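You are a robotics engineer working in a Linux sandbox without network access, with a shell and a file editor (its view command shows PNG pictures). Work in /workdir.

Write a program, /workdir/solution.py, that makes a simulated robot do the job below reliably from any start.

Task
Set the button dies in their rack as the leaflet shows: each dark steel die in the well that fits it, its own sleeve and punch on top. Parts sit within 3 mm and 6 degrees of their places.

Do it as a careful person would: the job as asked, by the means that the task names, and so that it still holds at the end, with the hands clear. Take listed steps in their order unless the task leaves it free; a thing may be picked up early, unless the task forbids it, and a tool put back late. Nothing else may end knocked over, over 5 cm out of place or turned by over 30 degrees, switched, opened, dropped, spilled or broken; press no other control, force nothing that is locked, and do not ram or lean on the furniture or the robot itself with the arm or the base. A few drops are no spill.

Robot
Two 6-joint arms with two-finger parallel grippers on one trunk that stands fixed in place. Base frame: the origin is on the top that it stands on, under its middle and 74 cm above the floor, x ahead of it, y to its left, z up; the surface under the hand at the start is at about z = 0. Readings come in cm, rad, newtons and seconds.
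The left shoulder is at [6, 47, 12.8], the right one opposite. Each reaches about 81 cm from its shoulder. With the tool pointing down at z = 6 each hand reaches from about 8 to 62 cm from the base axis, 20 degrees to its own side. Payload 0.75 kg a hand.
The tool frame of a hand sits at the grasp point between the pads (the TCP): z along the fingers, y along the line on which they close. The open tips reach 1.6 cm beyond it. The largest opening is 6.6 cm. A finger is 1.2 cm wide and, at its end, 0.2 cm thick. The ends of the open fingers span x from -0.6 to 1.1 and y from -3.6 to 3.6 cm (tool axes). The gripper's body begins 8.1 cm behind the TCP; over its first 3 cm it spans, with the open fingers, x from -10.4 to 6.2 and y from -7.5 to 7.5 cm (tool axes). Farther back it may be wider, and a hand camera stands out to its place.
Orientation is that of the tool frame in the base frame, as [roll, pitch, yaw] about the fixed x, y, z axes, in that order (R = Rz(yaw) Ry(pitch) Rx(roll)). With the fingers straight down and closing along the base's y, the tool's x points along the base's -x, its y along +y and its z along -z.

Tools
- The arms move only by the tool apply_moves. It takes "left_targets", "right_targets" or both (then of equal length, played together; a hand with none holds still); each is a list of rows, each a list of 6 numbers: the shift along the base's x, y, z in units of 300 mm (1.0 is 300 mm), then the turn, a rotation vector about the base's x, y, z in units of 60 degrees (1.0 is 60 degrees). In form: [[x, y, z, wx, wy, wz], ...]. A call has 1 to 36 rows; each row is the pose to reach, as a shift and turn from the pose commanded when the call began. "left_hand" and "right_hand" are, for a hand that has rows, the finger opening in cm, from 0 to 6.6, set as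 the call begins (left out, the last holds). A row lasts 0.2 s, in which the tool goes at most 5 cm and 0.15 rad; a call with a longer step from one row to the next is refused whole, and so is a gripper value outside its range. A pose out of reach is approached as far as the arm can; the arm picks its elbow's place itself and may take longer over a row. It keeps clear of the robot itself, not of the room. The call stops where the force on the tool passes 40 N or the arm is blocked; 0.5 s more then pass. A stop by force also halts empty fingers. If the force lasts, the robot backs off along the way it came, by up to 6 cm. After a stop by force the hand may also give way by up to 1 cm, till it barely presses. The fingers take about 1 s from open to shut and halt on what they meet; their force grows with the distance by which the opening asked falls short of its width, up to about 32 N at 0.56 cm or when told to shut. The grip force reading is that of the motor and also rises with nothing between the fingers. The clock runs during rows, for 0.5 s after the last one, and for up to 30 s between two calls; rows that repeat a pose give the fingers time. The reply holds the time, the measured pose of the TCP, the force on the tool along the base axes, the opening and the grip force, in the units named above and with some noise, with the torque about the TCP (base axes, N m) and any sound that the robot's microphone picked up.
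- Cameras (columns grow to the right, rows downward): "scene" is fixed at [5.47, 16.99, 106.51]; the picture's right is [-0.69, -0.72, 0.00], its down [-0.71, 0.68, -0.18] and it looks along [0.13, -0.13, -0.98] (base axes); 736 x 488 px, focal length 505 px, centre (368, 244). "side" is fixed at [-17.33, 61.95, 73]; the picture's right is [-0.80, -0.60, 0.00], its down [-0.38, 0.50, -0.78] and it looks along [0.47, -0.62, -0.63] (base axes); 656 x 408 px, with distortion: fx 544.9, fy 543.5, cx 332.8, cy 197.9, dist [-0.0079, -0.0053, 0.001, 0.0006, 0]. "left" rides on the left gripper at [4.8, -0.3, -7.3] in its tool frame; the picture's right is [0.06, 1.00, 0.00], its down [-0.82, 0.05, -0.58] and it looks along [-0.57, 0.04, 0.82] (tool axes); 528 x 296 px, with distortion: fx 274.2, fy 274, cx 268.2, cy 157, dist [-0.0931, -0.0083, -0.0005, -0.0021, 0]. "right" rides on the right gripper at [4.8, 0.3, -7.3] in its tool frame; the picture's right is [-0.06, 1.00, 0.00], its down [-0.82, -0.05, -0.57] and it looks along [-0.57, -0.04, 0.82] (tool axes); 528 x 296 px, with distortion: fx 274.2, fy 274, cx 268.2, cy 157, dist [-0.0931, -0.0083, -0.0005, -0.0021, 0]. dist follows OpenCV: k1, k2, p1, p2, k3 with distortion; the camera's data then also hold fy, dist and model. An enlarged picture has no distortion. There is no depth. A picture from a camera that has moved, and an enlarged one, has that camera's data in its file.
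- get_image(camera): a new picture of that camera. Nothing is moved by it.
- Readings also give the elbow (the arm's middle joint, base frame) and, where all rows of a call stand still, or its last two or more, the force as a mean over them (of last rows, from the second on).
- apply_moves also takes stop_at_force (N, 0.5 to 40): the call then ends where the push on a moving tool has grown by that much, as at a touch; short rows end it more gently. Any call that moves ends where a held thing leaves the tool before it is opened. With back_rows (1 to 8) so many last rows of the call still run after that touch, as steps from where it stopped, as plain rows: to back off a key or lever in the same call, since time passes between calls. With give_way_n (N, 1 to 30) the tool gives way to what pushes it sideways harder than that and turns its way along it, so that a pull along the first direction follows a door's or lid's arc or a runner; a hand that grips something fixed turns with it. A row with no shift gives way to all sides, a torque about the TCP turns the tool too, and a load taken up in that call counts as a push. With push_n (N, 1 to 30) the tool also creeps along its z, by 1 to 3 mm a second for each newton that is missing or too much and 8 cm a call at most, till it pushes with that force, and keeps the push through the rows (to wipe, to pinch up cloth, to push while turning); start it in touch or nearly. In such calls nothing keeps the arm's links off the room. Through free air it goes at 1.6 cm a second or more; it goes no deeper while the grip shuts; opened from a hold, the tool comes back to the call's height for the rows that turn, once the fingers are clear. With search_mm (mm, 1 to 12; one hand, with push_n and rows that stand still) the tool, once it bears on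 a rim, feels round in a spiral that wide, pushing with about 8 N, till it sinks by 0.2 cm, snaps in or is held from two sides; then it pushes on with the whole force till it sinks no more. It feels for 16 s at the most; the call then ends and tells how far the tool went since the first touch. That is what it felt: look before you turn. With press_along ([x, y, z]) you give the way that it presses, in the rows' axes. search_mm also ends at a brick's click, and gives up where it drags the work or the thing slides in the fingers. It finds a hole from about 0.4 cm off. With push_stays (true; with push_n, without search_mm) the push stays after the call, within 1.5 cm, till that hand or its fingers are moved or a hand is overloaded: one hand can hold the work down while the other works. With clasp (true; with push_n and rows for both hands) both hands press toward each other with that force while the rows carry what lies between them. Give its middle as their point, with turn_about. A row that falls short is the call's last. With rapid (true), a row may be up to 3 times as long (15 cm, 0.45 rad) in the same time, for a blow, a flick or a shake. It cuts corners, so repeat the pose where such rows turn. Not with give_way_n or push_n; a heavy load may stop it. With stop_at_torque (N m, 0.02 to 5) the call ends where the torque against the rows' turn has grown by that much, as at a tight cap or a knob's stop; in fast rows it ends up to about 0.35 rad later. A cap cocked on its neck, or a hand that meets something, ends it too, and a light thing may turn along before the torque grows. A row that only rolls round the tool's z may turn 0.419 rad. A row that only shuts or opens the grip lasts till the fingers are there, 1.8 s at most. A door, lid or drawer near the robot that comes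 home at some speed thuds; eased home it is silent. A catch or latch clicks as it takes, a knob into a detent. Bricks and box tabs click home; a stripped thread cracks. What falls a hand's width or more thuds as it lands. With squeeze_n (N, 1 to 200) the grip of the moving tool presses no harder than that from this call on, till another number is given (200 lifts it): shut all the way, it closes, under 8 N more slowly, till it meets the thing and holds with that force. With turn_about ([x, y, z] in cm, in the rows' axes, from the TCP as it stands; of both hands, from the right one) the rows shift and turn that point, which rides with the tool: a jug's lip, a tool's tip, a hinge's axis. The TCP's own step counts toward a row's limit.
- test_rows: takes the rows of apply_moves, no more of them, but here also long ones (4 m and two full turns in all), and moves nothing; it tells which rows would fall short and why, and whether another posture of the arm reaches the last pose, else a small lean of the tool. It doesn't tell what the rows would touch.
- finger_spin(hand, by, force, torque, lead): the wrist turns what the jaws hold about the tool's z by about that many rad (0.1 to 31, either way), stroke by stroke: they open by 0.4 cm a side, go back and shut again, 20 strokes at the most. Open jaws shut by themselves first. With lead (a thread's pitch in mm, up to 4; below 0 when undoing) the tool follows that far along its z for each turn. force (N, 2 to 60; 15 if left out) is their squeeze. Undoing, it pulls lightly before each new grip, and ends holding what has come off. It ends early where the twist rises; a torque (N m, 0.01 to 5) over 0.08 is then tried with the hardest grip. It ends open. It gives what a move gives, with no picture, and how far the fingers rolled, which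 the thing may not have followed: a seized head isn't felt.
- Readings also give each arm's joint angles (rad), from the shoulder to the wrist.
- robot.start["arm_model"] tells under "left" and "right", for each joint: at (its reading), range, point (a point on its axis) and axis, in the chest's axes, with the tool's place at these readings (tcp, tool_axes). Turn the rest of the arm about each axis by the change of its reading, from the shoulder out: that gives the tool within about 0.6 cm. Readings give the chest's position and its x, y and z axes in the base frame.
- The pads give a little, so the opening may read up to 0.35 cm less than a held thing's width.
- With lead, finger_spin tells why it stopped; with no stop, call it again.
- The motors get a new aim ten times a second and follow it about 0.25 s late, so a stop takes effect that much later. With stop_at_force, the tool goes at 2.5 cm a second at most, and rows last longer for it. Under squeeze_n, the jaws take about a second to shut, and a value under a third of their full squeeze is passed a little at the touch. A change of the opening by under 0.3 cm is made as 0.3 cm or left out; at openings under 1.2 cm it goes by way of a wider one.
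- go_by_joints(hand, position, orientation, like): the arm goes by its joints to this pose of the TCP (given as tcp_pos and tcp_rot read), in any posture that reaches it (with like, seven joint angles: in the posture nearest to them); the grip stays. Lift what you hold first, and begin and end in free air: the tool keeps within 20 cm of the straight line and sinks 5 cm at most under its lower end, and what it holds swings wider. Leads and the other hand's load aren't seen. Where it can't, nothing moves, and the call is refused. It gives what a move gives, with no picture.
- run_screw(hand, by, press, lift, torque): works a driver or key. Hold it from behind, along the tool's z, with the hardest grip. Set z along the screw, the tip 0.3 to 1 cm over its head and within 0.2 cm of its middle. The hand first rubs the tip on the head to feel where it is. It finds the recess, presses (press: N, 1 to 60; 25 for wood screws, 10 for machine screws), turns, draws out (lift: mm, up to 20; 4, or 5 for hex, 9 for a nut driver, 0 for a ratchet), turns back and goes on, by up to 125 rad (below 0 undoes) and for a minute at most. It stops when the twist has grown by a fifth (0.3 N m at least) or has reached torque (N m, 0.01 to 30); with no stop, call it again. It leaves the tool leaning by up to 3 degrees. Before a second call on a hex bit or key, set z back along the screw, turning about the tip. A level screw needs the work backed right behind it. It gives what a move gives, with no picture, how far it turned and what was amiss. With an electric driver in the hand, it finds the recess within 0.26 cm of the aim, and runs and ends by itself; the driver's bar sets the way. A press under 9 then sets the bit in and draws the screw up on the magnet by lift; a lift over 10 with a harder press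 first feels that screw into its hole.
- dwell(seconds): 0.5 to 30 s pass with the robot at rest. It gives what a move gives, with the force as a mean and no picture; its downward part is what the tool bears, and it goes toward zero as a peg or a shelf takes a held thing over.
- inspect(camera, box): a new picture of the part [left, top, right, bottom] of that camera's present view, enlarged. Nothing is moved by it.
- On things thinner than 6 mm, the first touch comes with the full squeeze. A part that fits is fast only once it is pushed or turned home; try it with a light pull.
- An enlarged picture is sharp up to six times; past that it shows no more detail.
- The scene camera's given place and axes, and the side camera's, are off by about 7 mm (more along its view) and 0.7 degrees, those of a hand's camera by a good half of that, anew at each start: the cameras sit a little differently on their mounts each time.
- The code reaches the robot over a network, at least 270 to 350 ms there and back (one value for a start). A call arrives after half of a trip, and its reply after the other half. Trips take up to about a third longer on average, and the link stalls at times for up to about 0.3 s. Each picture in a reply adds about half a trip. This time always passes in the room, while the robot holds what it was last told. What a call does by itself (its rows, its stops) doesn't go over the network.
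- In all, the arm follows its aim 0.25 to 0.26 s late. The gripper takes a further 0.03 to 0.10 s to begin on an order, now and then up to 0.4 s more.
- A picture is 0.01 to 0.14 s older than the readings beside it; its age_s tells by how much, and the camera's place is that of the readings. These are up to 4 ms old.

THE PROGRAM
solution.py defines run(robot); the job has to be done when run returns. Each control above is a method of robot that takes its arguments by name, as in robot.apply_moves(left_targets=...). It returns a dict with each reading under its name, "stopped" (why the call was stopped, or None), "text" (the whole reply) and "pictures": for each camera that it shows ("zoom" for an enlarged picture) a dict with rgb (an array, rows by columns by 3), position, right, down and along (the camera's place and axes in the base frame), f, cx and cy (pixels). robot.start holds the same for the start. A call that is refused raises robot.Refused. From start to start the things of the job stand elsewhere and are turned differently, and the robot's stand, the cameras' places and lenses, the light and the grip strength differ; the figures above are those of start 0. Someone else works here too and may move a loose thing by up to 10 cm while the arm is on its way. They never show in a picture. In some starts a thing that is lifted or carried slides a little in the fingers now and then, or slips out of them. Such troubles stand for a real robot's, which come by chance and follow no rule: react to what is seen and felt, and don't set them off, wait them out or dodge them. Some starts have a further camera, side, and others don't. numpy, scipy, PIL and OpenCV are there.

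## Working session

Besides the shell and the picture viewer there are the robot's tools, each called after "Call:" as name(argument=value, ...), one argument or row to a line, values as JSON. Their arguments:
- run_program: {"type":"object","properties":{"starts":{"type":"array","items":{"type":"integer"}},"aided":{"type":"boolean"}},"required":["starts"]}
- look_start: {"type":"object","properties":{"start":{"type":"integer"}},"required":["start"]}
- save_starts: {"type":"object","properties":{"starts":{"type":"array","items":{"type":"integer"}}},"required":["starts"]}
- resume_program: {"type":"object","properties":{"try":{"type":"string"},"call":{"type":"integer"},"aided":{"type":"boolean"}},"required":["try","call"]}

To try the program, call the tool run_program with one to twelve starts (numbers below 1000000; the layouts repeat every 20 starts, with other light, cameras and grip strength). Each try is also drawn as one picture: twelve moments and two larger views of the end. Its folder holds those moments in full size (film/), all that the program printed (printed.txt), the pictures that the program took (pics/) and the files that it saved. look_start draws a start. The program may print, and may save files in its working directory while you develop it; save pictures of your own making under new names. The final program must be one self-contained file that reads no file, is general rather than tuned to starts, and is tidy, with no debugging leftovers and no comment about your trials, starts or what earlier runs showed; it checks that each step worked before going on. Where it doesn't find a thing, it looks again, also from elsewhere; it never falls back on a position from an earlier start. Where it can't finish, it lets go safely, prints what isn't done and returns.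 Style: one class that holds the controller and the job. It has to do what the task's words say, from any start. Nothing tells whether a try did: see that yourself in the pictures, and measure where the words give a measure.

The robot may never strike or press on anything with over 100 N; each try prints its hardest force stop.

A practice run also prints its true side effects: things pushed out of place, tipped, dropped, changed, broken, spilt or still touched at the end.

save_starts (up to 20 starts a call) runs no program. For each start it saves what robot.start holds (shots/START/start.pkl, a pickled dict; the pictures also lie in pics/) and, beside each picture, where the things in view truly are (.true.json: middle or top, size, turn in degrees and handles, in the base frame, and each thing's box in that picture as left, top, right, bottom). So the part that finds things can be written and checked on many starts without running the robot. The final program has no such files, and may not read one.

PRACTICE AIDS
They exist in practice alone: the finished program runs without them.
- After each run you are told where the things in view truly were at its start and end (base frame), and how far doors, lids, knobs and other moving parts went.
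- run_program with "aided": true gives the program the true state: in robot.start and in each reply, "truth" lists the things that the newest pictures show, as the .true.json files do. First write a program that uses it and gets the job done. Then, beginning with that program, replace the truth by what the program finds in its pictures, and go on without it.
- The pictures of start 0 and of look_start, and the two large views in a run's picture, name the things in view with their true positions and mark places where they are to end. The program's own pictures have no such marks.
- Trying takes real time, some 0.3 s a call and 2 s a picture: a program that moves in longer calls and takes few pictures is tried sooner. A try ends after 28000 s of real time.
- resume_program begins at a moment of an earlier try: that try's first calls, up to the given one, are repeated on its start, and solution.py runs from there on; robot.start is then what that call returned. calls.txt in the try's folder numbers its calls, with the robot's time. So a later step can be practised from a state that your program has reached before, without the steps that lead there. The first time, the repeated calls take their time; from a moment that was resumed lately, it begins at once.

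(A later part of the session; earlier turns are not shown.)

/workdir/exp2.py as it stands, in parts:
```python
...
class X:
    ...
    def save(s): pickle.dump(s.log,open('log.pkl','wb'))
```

View /workdir/view/ends031_small.png

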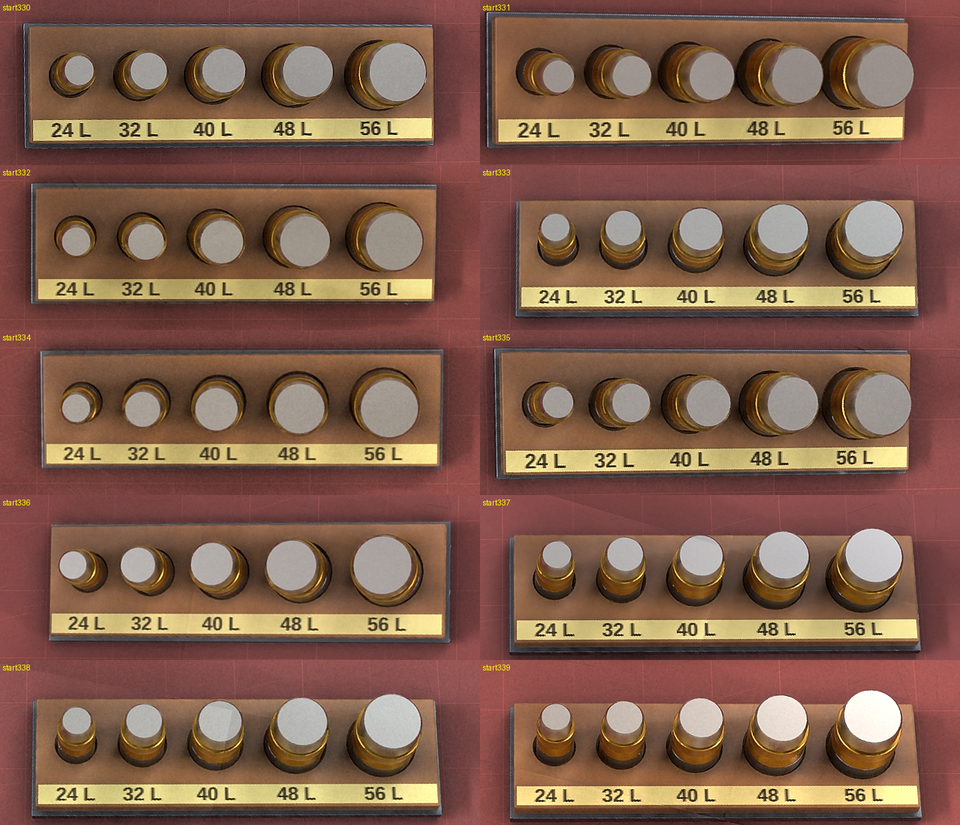

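Call:
run_program(
  starts=[320,321,322,323,324,325,326,327,328,329],
  aided=false,
)

```text
start 320: the program ran to its end; ended at 795 s after 415 calls; force stops 0; side effects: none; picture: runs/032_start320/film.png
truly, at the start (base frame, cm): tiny button die middle [28.2, 15.7, 2.9], turned 60.0 degrees; tiny die sleeve middle [21.0, -1.6, 2.4], turned -63.0 degrees; tiny die punch middle [41.9, -23.5, 2.6], turned 84.0 degrees; small button die middle [31.0, -29.9, 2.9], turned -74.0 degrees; small die sleeve middle [27.7, 28.6, 2.4], turned 61.0 degrees; small die punch middle [37.3, -22.3, 2.6], turned -116.0 degrees; medium button die middle [21.2, 29.1, 2.9], turned -15.0 degrees; medium die sleeve middle [31.8, -35.5, 2.4], turned -69.0 degrees; medium die punch middle [41.9, 15.0, 2.6], turned -105.0 degrees; large button die middle [22.3, 16.8, 2.9], turned -168.0 degrees; large die sleeve middle [22.9, -27.8, 2.4], turned 113.0 degrees; large die punch middle [37.1, 38.0, 1.8], turned 176.0 degrees; giant button die middle [30.0, -21.4, 2.9], turned -90.0 degrees; giant die sleeve middle [34.2, 22.2, 2.4], turned -15.0 degrees; giant die punch middle [20.7, -19.7, 2.6], turned 87.0 degrees; die rack middle [30.0, -2.0, 2.3], turned -90.0 degrees
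truly, at the end (base frame, cm): tiny button die middle [30.6, 9.4, 3.9], turned 30.0 degrees; tiny die sleeve middle [30.6, 9.4, 5.8], turned -107.0 degrees; tiny die punch middle [30.6, 9.4, 7.1], turned -20.0 degrees; small button die middle [30.6, 4.8, 3.9], turned -45.0 degrees; small die sleeve middle [30.6, 4.8, 5.8], turned 16.0 degrees; small die punch middle [30.7, 4.8, 7.1], turned -72.0 degrees; medium button die middle [30.5, -0.4, 3.9], turned -60.0 degrees; medium die sleeve middle [30.6, -0.4, 5.8], turned 110.0 degrees; medium die punch middle [30.6, -0.4, 7.1], turned -104.0 degrees; large button die middle [30.6, -6.0, 3.9], turned 163.0 degrees; large die sleeve middle [30.5, -6.0, 5.8], turned 158.0 degrees; large die punch middle [30.5, -6.0, 7.1], turned 125.0 degrees; giant button die middle [30.6, -12.2, 3.9], turned -120.0 degrees; giant die sleeve middle [30.6, -12.2, 5.8], turned 61.0 degrees; giant die punch middle [30.5, -12.2, 7.1], turned 117.0 degrees; small t-shirt middle [33.8, -50.0, 3.2], its own corners (two of the hem, then the upper outer ends) [[24.0, -52.9, 0.6], [32.9, -54.2, 0.2], [40.9, -57.2, 0.3], [30.3, -40.6, 0.1]], the middle of its top edge [43.7, -46.5, 1.0], 23% lying open
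All dies, sleeves and punches are in the rack.

start 321: the program ran to its end; ended at 806 s after 432 calls; force stops 0; side effects: none; picture: runs/032_start321/film.png
truly, at the start (base frame, cm): tiny button die middle [22.8, 15.5, 2.9], turned 86.0 degrees; tiny die sleeve middle [21.8, 11.1, 2.4], turned -168.0 degrees; tiny die punch middle [23.1, 1.6, 2.6], turned 106.0 degrees; small button die middle [45.0, -29.8, 1.6], turned 92.0 degrees; small die sleeve middle [26.5, 27.2, 2.4], turned -178.0 degrees; small die punch middle [38.1, -22.3, 2.6], turned 159.0 degrees; medium button die middle [20.6, 23.6, 2.9], turned 5.0 degrees; medium die sleeve middle [32.0, -36.1, 2.4], turned -176.0 degrees; medium die punch middle [31.0, 15.5, 2.6], turned 97.0 degrees; large button die middle [40.4, 1.5, 2.9], turned 178.0 degrees; large die sleeve middle [31.5, -28.5, 2.4], turned -107.0 degrees; large die punch middle [37.6, 32.7, 2.6], turned -164.0 degrees; giant button die middle [21.0, -19.4, 2.9], turned -152.0 degrees; giant die sleeve middle [29.4, 33.2, 2.4], turned 107.0 degrees; giant die punch middle [40.7, -36.0, 2.6], turned 88.0 degrees; die rack middle [30.0, -2.0, 2.3], turned -90.0 degrees
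truly, at the end (base frame, cm): tiny button die middle [30.6, 9.3, 3.9], turned 85.0 degrees; tiny die sleeve middle [30.6, 9.3, 5.8], turned 133.0 degrees; tiny die punch middle [30.6, 9.3, 7.1], turned 16.0 degrees; small button die middle [30.5, 4.8, 3.9], turned 98.0 degrees; small die sleeve middle [30.5, 4.8, 5.8], turned 136.0 degrees; small die punch middle [30.5, 4.8, 7.1], turned -156.0 degrees; medium button die middle [30.6, -0.4, 3.9], turned -25.0 degrees; medium die sleeve middle [30.6, -0.4, 5.8], turned 16.0 degrees; medium die punch middle [30.6, -0.4, 7.1], turned 98.0 degrees; large button die middle [30.6, -6.1, 3.9], turned 133.0 degrees; large die sleeve middle [30.5, -6.1, 5.8], turned -62.0 degrees; large die punch middle [30.5, -6.1, 7.1], turned 136.0 degrees; giant button die middle [30.5, -12.3, 3.9], turned -122.0 degrees; giant die sleeve middle [30.5, -12.3, 5.8], turned -142.0 degrees; giant die punch middle [30.5, -12.3, 7.1], turned 163.0 degrees; small t-shirt middle [33.8, -50.0, 3.2], its own corners (two of the hem, then the upper outer ends) [[24.0, -52.9, 0.6], [32.9, -54.2, 0.2], [40.9, -57.2, 0.3], [30.3, -40.6, 0.1]], the middle of its top edge [43.7, -46.5, 1.0], 23% lying open
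330 s, small die: it slipped out of the fingers
All dies, sleeves and punches are in the rack.

start 322: the program ran to its end; ended at 825 s after 447 calls; force stops 0; side effects: none; picture: runs/032_start322/film.png
truly, at the start (base frame, cm): tiny button die middle [42.0, 17.3, 2.9], turned -116.0 degrees; tiny die sleeve middle [22.1, 11.6, 2.4], turned 27.0 degrees; tiny die punch middle [25.1, -18.5, 2.6], turned 110.0 degrees; small button die middle [45.9, -29.5, 1.5], turned 93.0 degrees; small die sleeve middle [21.0, 41.6, 1.6], turned -5.0 degrees; small die punch middle [21.1, 16.9, 2.6], turned 45.0 degrees; medium button die middle [27.8, 34.7, 2.9], turned -52.0 degrees; medium die sleeve middle [33.4, -29.6, 2.4], turned 136.0 degrees; medium die punch middle [39.4, -6.4, 2.6], turned 69.0 degrees; large button die middle [41.9, 5.3, 2.9], turned 96.0 degrees; large die sleeve middle [20.2, -5.1, 2.4], turned -98.0 degrees; large die punch middle [33.9, 36.0, 2.6], turned -74.0 degrees; giant button die middle [31.4, -16.0, 2.9], turned 81.0 degrees; giant die sleeve middle [22.4, 25.8, 2.4], turned -35.0 degrees; giant die punch middle [20.1, -27.5, 2.6], turned 84.0 degrees; die rack middle [30.0, 3.0, 2.3], turned -90.0 degrees
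truly, at the end (base frame, cm): tiny button die middle [30.6, 14.4, 3.9], turned -131.0 degrees; tiny die sleeve middle [30.6, 14.3, 5.8], turned -33.0 degrees; tiny die punch middle [30.5, 14.3, 7.1], turned 94.0 degrees; small button die middle [30.6, 9.7, 3.9], turned 81.0 degrees; small die sleeve middle [30.6, 9.6, 5.8], turned -51.0 degrees; small die punch middle [30.6, 9.6, 7.1], turned 15.0 degrees; medium button die middle [30.5, 4.6, 3.9], turned -128.0 degrees; medium die sleeve middle [30.6, 4.6, 5.8], turned -61.0 degrees; medium die punch middle [30.6, 4.6, 7.1], turned 113.0 degrees; large button die middle [30.5, -1.1, 3.9], turned 82.0 degrees; large die sleeve middle [30.5, -1.2, 5.8], turned -98.0 degrees; large die punch middle [30.5, -1.1, 7.1], turned -149.0 degrees; giant button die middle [30.5, -7.2, 3.9], turned 110.0 degrees; giant die sleeve middle [30.5, -7.2, 5.8], turned -65.0 degrees; giant die punch middle [30.5, -7.2, 7.1], turned 114.0 degrees; small t-shirt middle [33.8, -45.0, 3.2], its own corners (two of the hem, then the upper outer ends) [[24.0, -47.9, 0.6], [32.9, -49.2, 0.2], [40.9, -52.2, 0.3], [30.3, -35.6, 0.1]], the middle of its top edge [43.7, -41.5, 1.0], 23% lying open
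All dies, sleeves and punches are in the rack.

start 323: the program ran to its end; ended at 835 s after 447 calls; force stops 0; side effects: none; picture: runs/032_start323/film.png
truly, at the start (base frame, cm): tiny button die middle [24.2, 18.3, 2.9], turned 73.0 degrees; tiny die sleeve middle [36.0, 9.4, 2.4], turned -139.0 degrees; tiny die punch middle [33.8, -15.1, 2.6], turned 77.0 degrees; small button die middle [40.6, -15.9, 1.9], turned -28.0 degrees; small die sleeve middle [15.1, 16.6, 2.4], turned 4.0 degrees; small die punch middle [34.3, -10.0, 2.6], turned -90.0 degrees; medium button die middle [21.9, 30.9, 2.9], turned -9.0 degrees; medium die sleeve middle [22.3, -34.6, 2.4], turned 84.0 degrees; medium die punch middle [30.8, 16.2, 2.6], turned -166.0 degrees; large button die middle [37.1, 0.6, 2.9], turned -16.0 degrees; large die sleeve middle [22.8, -28.7, 2.4], turned 14.0 degrees; large die punch middle [15.9, 26.4, 2.6], turned 88.0 degrees; giant button die middle [19.8, -20.7, 2.9], turned -96.0 degrees; giant die sleeve middle [32.3, 28.1, 2.4], turned -18.0 degrees; giant die punch middle [15.7, -31.5, 2.6], turned 77.0 degrees; die rack middle [25.0, -2.0, 2.3], turned -90.0 degrees
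truly, at the end (base frame, cm): tiny button die middle [25.7, 9.4, 3.9], turned 43.0 degrees; tiny die sleeve middle [25.6, 9.4, 5.8], turned 155.0 degrees; tiny die punch middle [25.6, 9.4, 7.1], turned 77.0 degrees; small button die middle [25.6, 4.7, 3.9], turned 36.0 degrees; small die sleeve middle [25.7, 4.7, 5.8], turned -12.0 degrees; small die punch middle [25.7, 4.7, 7.1], turned -60.0 degrees; medium button die middle [25.7, -0.5, 3.9], turned -54.0 degrees; medium die sleeve middle [25.7, -0.5, 5.8], turned -127.0 degrees; medium die punch middle [25.7, -0.5, 7.1], turned 179.0 degrees; large button die middle [25.6, -6.1, 3.9], turned -17.0 degrees; large die sleeve middle [25.6, -6.1, 5.8], turned 58.0 degrees; large die punch middle [25.6, -6.0, 7.1], turned 58.0 degrees; giant button die middle [25.5, -12.2, 3.9], turned -67.0 degrees; giant die sleeve middle [25.5, -12.2, 5.8], turned 55.0 degrees; giant die punch middle [25.5, -12.2, 7.1], turned 122.0 degrees; small t-shirt middle [28.8, -50.0, 3.2], its own corners (two of the hem, then the upper outer ends) [[19.0, -52.9, 0.6], [27.9, -54.2, 0.2], [35.9, -57.2, 0.3], [25.3, -40.6, 0.1]], the middle of its top edge [38.7, -46.5, 1.0], 23% lying open
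All dies, sleeves and punches are in the rack.

start 324: the program ran to its end; ended at 985 s after 517 calls; force stops 0; side effects: none; picture: runs/032_start324/film.png
truly, at the start (base frame, cm): tiny button die middle [35.3, 6.9, 2.9], turned -32.0 degrees; tiny die sleeve middle [36.7, -14.0, 2.4], turned -95.0 degrees; tiny die punch middle [39.0, -6.6, 1.1], turned 100.0 degrees; small button die middle [33.4, -32.0, 2.9], turned -113.0 degrees; small die sleeve middle [22.0, 31.8, 2.4], turned -112.0 degrees; small die punch middle [28.1, 16.6, 2.6], turned 32.0 degrees; medium button die middle [16.5, 25.5, 2.9], turned 1.0 degrees; medium die sleeve middle [34.6, -25.1, 2.4], turned 6.0 degrees; medium die punch middle [35.1, 14.1, 2.6], turned -88.0 degrees; large button die middle [36.8, 0.9, 2.9], turned -172.0 degrees; large die sleeve middle [16.0, -10.4, 2.4], turned -35.0 degrees; large die punch middle [34.7, 37.4, 1.8], turned -160.0 degrees; giant button die middle [20.8, -21.5, 2.9], turned -173.0 degrees; giant die sleeve middle [27.6, 23.4, 2.4], turned -25.0 degrees; giant die punch middle [19.0, -30.2, 2.6], turned -37.0 degrees; die rack middle [25.0, -2.0, 2.3], turned -90.0 degrees
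truly, at the end (base frame, cm): tiny button die middle [25.6, 9.4, 3.9], turned -47.0 degrees; tiny die sleeve middle [25.6, 9.4, 5.8], turned -79.0 degrees; tiny die punch middle [25.6, 9.5, 7.1], turned -161.0 degrees; small button die middle [25.6, 4.7, 3.9], turned -53.0 degrees; small die sleeve middle [25.6, 4.7, 5.8], turned -158.0 degrees; small die punch middle [25.5, 4.7, 7.1], turned 6.0 degrees; medium button die middle [25.6, -0.5, 3.9], turned -29.0 degrees; medium die sleeve middle [25.6, -0.4, 5.8], turned 66.0 degrees; medium die punch middle [25.5, -0.4, 7.1], turned -95.0 degrees; large button die middle [25.6, -6.1, 3.9], turned -173.0 degrees; large die sleeve middle [25.5, -6.1, 5.8], turned 25.0 degrees; large die punch middle [25.5, -6.1, 7.1], turned -28.0 degrees; giant button die middle [25.6, -12.2, 3.9], turned -143.0 degrees; giant die sleeve middle [25.6, -12.2, 5.8], turned -180.0 degrees; giant die punch middle [25.5, -12.2, 7.1], turned -6.0 degrees; small t-shirt middle [28.8, -50.0, 3.2], its own corners (two of the hem, then the upper outer ends) [[19.0, -52.9, 0.6], [27.9, -54.2, 0.2], [35.9, -57.2, 0.3], [25.3, -40.6, 0.1]], the middle of its top edge [38.7, -46.5, 1.0], 23% lying open
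364 s, giant sleeve: it slipped out of the fingers
798 s, medium punch: it slipped out of the fingers
885 s, medium punch: it slipped out of the fingers
All dies, sleeves and punches are in the rack.

start 325: the program ran to its end; ended at 776 s after 408 calls; force stops 0; side effects: none; picture: runs/032_start325/film.png
truly, at the start (base frame, cm): tiny button die middle [44.4, 10.2, 2.9], turned -167.0 degrees; tiny die sleeve middle [26.0, 2.2, 2.4], turned 71.0 degrees; tiny die punch middle [46.9, -9.2, 2.6], turned 31.0 degrees; small button die middle [44.7, -32.8, 2.9], turned 101.0 degrees; small die sleeve middle [44.7, 17.9, 2.4], turned 28.0 degrees; small die punch middle [37.8, -27.2, 2.6], turned 112.0 degrees; medium button die middle [38.3, 19.8, 2.9], turned 164.0 degrees; medium die sleeve middle [25.6, -31.2, 2.4], turned -91.0 degrees; medium die punch middle [26.8, -7.6, 2.6], turned -40.0 degrees; large button die middle [44.7, 2.9, 2.9], turned -174.0 degrees; large die sleeve middle [29.0, -40.1, 2.4], turned -26.0 degrees; large die punch middle [47.5, 32.2, 1.8], turned 178.0 degrees; giant button die middle [32.0, -27.7, 2.9], turned -100.0 degrees; giant die sleeve middle [27.7, 15.7, 2.4], turned -97.0 degrees; giant die punch middle [47.2, -39.6, 2.6], turned -149.0 degrees; die rack middle [35.0, -7.0, 2.3], turned -90.0 degrees
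truly, at the end (base frame, cm): tiny button die middle [35.6, 4.3, 3.9], turned 119.0 degrees; tiny die sleeve middle [35.6, 4.4, 5.8], turned 25.0 degrees; tiny die punch middle [35.6, 4.4, 7.1], turned 46.0 degrees; small button die middle [35.7, -0.3, 3.9], turned 114.0 degrees; small die sleeve middle [35.6, -0.3, 5.8], turned -16.0 degrees; small die punch middle [35.6, -0.3, 7.1], turned 171.0 degrees; medium button die middle [35.6, -5.4, 3.9], turned 120.0 degrees; medium die sleeve middle [35.5, -5.4, 5.8], turned -31.0 degrees; medium die punch middle [35.5, -5.5, 7.1], turned 20.0 degrees; large button die middle [35.6, -11.1, 3.9], turned 156.0 degrees; large die sleeve middle [35.5, -11.1, 5.8], turned 94.0 degrees; large die punch middle [35.5, -11.1, 7.1], turned -129.0 degrees; giant button die middle [35.5, -17.2, 3.9], turned -40.0 degrees; giant die sleeve middle [35.5, -17.2, 5.8], turned -7.0 degrees; giant die punch middle [35.5, -17.2, 7.1], turned -90.0 degrees; small t-shirt middle [38.8, -55.0, 3.2], its own corners (two of the hem, then the upper outer ends) [[29.0, -57.9, 0.6], [37.9, -59.2, 0.2], [45.9, -62.3, 0.3], [35.3, -45.6, 0.1]], the middle of its top edge [48.7, -51.5, 1.0], 23% lying open
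All dies, sleeves and punches are in the rack.

start 326: the program ran to its end; ended at 1157 s after 596 calls; force stops 0; side effects: none; picture: runs/032_start326/film.png
truly, at the start (base frame, cm): tiny button die middle [44.7, -2.8, 1.3], turned -90.0 degrees; tiny die sleeve middle [22.4, -13.0, 2.4], turned 120.0 degrees; tiny die punch middle [37.9, 16.1, 2.6], turned -137.0 degrees; small button die middle [45.3, -9.1, 1.9], turned 86.0 degrees; small die sleeve middle [43.8, 14.3, 1.8], turned 102.0 degrees; small die punch middle [37.4, -7.0, 2.6], turned 6.0 degrees; medium button die middle [29.5, 33.6, 2.9], turned -176.0 degrees; medium die sleeve middle [26.9, -30.0, 2.4], turned -172.0 degrees; medium die punch middle [22.3, 11.0, 2.6], turned -112.0 degrees; large button die middle [35.2, 24.9, 2.9], turned 109.0 degrees; large die sleeve middle [30.2, -20.7, 2.4], turned 127.0 degrees; large die punch middle [27.1, 26.1, 2.6], turned 23.0 degrees; giant button die middle [41.3, -16.0, 2.9], turned -140.0 degrees; giant die sleeve middle [20.7, 19.9, 2.4], turned -97.0 degrees; giant die punch middle [39.0, -27.1, 2.6], turned -88.0 degrees; die rack middle [30.0, 3.0, 2.3], turned -90.0 degrees
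truly, at the end (base frame, cm): tiny button die middle [30.5, 14.4, 3.9], turned 114.0 degrees; tiny die sleeve middle [30.5, 14.4, 5.8], turned 136.0 degrees; tiny die punch middle [30.5, 14.4, 7.1], turned 164.0 degrees; small button die middle [30.6, 9.7, 3.9], turned 133.0 degrees; small die sleeve middle [30.5, 9.7, 5.8], turned 165.0 degrees; small die punch middle [30.5, 9.7, 7.1], turned 67.0 degrees; medium button die middle [30.5, 4.6, 3.9], turned 125.0 degrees; medium die sleeve middle [30.5, 4.6, 5.8], turned -51.0 degrees; medium die punch middle [30.4, 4.6, 7.1], turned -140.0 degrees; large button die middle [30.5, -1.1, 3.9], turned 50.0 degrees; large die sleeve middle [30.5, -1.1, 5.8], turned 166.0 degrees; large die punch middle [30.6, -1.1, 7.1], turned -24.0 degrees; giant button die middle [30.6, -7.3, 3.9], turned -139.0 degrees; giant die sleeve middle [30.5, -7.3, 5.8], turned -126.0 degrees; giant die punch middle [30.5, -7.3, 7.1], turned -27.0 degrees; small t-shirt middle [33.8, -45.0, 3.2], its own corners (two of the hem, then the upper outer ends) [[24.0, -47.9, 0.6], [32.9, -49.2, 0.2], [40.9, -52.2, 0.3], [30.3, -35.6, 0.1]], the middle of its top edge [43.7, -41.5, 1.0], 23% lying open
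125 s, tiny die: it slipped out of the fingers
631 s, large sleeve: it caught on the rim
784 s, small sleeve: it slipped out of the fingers
902 s, large punch: it slipped out of the fingers
All dies, sleeves and punches are in the rack.

start 327: the program ran to its end; ended at 928 s after 483 calls; force stops 0; side effects: none; picture: runs/032_start327/film.png
truly, at the start (base frame, cm): tiny button die middle [25.7, 18.5, 2.9], turned 148.0 degrees; tiny die sleeve middle [32.6, 8.8, 2.4], turned 34.0 degrees; tiny die punch middle [17.8, -19.7, 2.6], turned -160.0 degrees; small button die middle [34.5, -27.0, 2.9], turned 178.0 degrees; small die sleeve middle [13.7, 36.3, 1.6], turned 2.0 degrees; small die punch middle [35.4, -12.4, 2.6], turned -173.0 degrees; medium button die middle [23.8, 36.8, 1.8], turned 176.0 degrees; medium die sleeve middle [17.5, -29.2, 2.4], turned 45.0 degrees; medium die punch middle [17.1, 8.6, 2.6], turned 2.0 degrees; large button die middle [34.3, -2.0, 2.9], turned -90.0 degrees; large die sleeve middle [23.5, -36.2, 2.4], turned 90.0 degrees; large die punch middle [16.3, 23.0, 2.6], turned -132.0 degrees; giant button die middle [25.0, -21.4, 2.9], turned -90.0 degrees; giant die sleeve middle [35.6, 21.7, 2.4], turned -123.0 degrees; giant die punch middle [33.0, -35.0, 2.6], turned -90.0 degrees; die rack middle [25.0, -2.0, 2.3], turned -90.0 degrees
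truly, at the end (base frame, cm): tiny button die middle [25.6, 9.4, 3.9], turned 118.0 degrees; tiny die sleeve middle [25.6, 9.3, 5.8], turned -45.0 degrees; tiny die punch middle [25.6, 9.3, 7.1], turned -144.0 degrees; small button die middle [25.6, 4.8, 3.9], turned -121.0 degrees; small die sleeve middle [25.6, 4.8, 5.8], turned -60.0 degrees; small die punch middle [25.6, 4.8, 7.1], turned -158.0 degrees; medium button die middle [25.6, -0.5, 3.9], turned -111.0 degrees; medium die sleeve middle [25.6, -0.5, 5.8], turned 75.0 degrees; medium die punch middle [25.6, -0.4, 7.1], turned -73.0 degrees; large button die middle [25.6, -6.1, 3.9], turned -179.0 degrees; large die sleeve middle [25.6, -6.1, 5.8], turned -105.0 degrees; large die punch middle [25.6, -6.1, 7.1], turned -170.0 degrees; giant button die middle [25.6, -12.2, 3.9], turned -61.0 degrees; giant die sleeve middle [25.6, -12.3, 5.8], turned -2.0 degrees; giant die punch middle [25.6, -12.3, 7.1], turned -29.0 degrees; small t-shirt middle [28.8, -50.0, 3.2], its own corners (two of the hem, then the upper outer ends) [[19.0, -52.9, 0.6], [27.9, -54.2, 0.2], [35.9, -57.2, 0.3], [25.3, -40.6, 0.1]], the middle of its top edge [38.7, -46.5, 1.0], 23% lying open
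289 s, giant die: it slipped out of the fingers
472 s, tiny sleeve: it slipped out of the fingers
781 s, large punch: it slipped out of the fingers
All dies, sleeves and punches are in the rack.

start 328: the program ran to its end; ended at 1061 s after 541 calls; force stops 0; side effects: none; picture: runs/032_start328/film.png
truly, at the start (base frame, cm): tiny button die middle [21.5, 12.1, 2.9], turned -52.0 degrees; tiny die sleeve middle [41.6, 18.6, 2.4], turned 65.0 degrees; tiny die punch middle [41.1, -7.1, 2.6], turned 29.0 degrees; small button die middle [20.8, -15.2, 2.9], turned 17.0 degrees; small die sleeve middle [23.1, 46.8, 1.5], turned -5.0 degrees; small die punch middle [44.2, 9.1, 1.3], turned -93.0 degrees; medium button die middle [20.8, 18.6, 2.9], turned -139.0 degrees; medium die sleeve middle [32.7, -24.8, 2.4], turned -90.0 degrees; medium die punch middle [41.0, 28.7, 2.6], turned 75.0 degrees; large button die middle [38.9, 5.7, 2.9], turned 180.0 degrees; large die sleeve middle [28.2, -18.2, 2.4], turned 170.0 degrees; large die punch middle [30.7, 35.9, 2.6], turned 160.0 degrees; giant button die middle [30.0, -11.4, 2.9], turned -90.0 degrees; giant die sleeve middle [20.3, 28.3, 2.4], turned -169.0 degrees; giant die punch middle [41.3, -17.3, 2.6], turned 137.0 degrees; die rack middle [30.0, 8.0, 2.3], turned -90.0 degrees
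truly, at the end (base frame, cm): tiny button die middle [30.6, 19.4, 3.9], turned -82.0 degrees; tiny die sleeve middle [30.6, 19.4, 5.8], turned 66.0 degrees; tiny die punch middle [30.5, 19.4, 7.1], turned 29.0 degrees; small button die middle [30.6, 14.7, 3.9], turned 18.0 degrees; small die sleeve middle [30.5, 14.7, 5.8], turned -120.0 degrees; small die punch middle [30.5, 14.7, 7.1], turned 64.0 degrees; medium button die middle [30.6, 9.6, 3.9], turned 147.0 degrees; medium die sleeve middle [30.6, 9.6, 5.8], turned -29.0 degrees; medium die punch middle [30.6, 9.6, 7.1], turned 15.0 degrees; large button die middle [30.5, 3.9, 3.9], turned 88.0 degrees; large die sleeve middle [30.5, 3.9, 5.8], turned -163.0 degrees; large die punch middle [30.5, 4.0, 7.1], turned 100.0 degrees; giant button die middle [30.6, -2.2, 3.9], turned -60.0 degrees; giant die sleeve middle [30.6, -2.2, 5.8], turned 146.0 degrees; giant die punch middle [30.5, -2.2, 7.1], turned 136.0 degrees; small t-shirt middle [33.8, -40.0, 3.2], its own corners (two of the hem, then the upper outer ends) [[24.0, -42.9, 0.6], [32.9, -44.2, 0.2], [40.9, -47.2, 0.3], [30.3, -30.6, 0.1]], the middle of its top edge [43.7, -36.5, 1.0], 23% lying open
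119 s, medium die: it isn't where it was
203 s, large die: it slipped out of the fingers
617 s, medium sleeve: it slipped out of the fingers
All dies, sleeves and punches are in the rack.

start 329: the program ran to its end; ended at 806 s after 437 calls; force stops 0; side effects: none; picture: runs/032_start329/film.png
truly, at the start (base frame, cm): tiny button die middle [22.8, 13.4, 2.9], turned -174.0 degrees; tiny die sleeve middle [38.7, 1.4, 2.4], turned -102.0 degrees; tiny die punch middle [44.1, 4.9, 1.1], turned -35.0 degrees; small button die middle [29.3, -36.5, 2.9], turned -17.0 degrees; small die sleeve middle [27.9, 33.6, 2.4], turned 125.0 degrees; small die punch middle [22.9, -17.0, 2.6], turned -8.0 degrees; medium button die middle [21.2, 32.9, 2.9], turned -148.0 degrees; medium die sleeve middle [24.4, -27.6, 2.4], turned 168.0 degrees; medium die punch middle [31.7, 18.3, 2.6], turned 146.0 degrees; large button die middle [40.3, -10.1, 2.9], turned -21.0 degrees; large die sleeve middle [30.0, -28.2, 2.4], turned -90.0 degrees; large die punch middle [29.4, 24.7, 2.6], turned -38.0 degrees; giant button die middle [30.0, -21.4, 2.9], turned -90.0 degrees; giant die sleeve middle [41.1, 27.8, 2.4], turned 86.0 degrees; giant die punch middle [38.1, -29.4, 2.6], turned -126.0 degrees; die rack middle [30.0, -2.0, 2.3], turned -90.0 degrees
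truly, at the end (base frame, cm): tiny button die middle [30.7, 9.4, 3.9], turned 141.0 degrees; tiny die sleeve middle [30.6, 9.4, 5.8], turned -177.0 degrees; tiny die punch middle [30.6, 9.3, 7.1], turned 7.0 degrees; small button die middle [30.6, 4.8, 3.9], turned 149.0 degrees; small die sleeve middle [30.6, 4.8, 5.8], turned 66.0 degrees; small die punch middle [30.6, 4.8, 7.1], turned 38.0 degrees; medium button die middle [30.6, -0.4, 3.9], turned 153.0 degrees; medium die sleeve middle [30.6, -0.4, 5.8], turned -145.0 degrees; medium die punch middle [30.6, -0.4, 7.1], turned 101.0 degrees; large button die middle [30.6, -6.1, 3.9], turned -5.0 degrees; large die sleeve middle [30.5, -6.0, 5.8], turned -29.0 degrees; large die punch middle [30.5, -6.0, 7.1], turned -98.0 degrees; giant button die middle [30.6, -12.3, 3.9], turned -60.0 degrees; giant die sleeve middle [30.6, -12.3, 5.8], turned 147.0 degrees; giant die punch middle [30.5, -12.3, 7.1], turned -65.0 degrees; small t-shirt middle [33.8, -50.0, 3.2], its own corners (two of the hem, then the upper outer ends) [[24.0, -52.9, 0.6], [32.9, -54.2, 0.2], [40.9, -57.2, 0.3], [30.3, -40.6, 0.1]], the middle of its top edge [43.7, -46.5, 1.0], 23% lying open
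All dies, sleeves and punches are in the rack.
```

```bash
cd /workdir && md5sum solution.py runs/03[12]_start*/solution.py | awk '{print $1}' | sort | uniq -c; cat runs/03[12]_start*/printed.txt | sed -E 's/^[0-9]+ s, [a-z ]+: //' | sort | uniq -c | sort -rn; echo -n "tries with slips: "; grep -l slipped runs/03[12]_start*/printed.txt | wc -l; grep -c "^class " solution.py; grep -nE "truth|pickle|[^.a-z_]open\(|debug|trial" solution.py; python3 ends.py 032 && python3 -c "
from PIL import Image
im=Image.open('view/ends032.png'); im.resize((im.width*3//4,im.height*3//4),Image.LANCZOS).save('view/ends032_small.png')"
```

```text
     21 6c36975754a225cd1efb4814c9891cae
     21 it slipped out of the fingers
     20 All dies, sleeves and punches are in the rack.
      6 it isn't where it was
      1 the fingers didn't close on it
      1 it caught on the rim
tries with slips: 10
1
```

View /workdir/view/ends032_small.png

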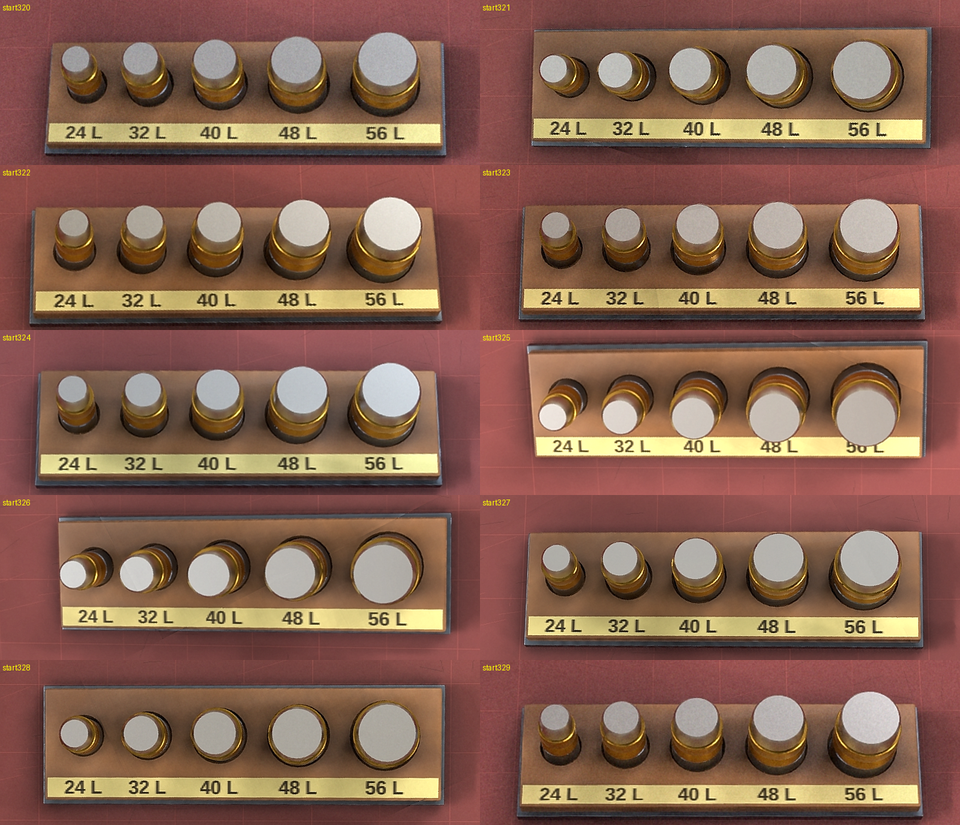

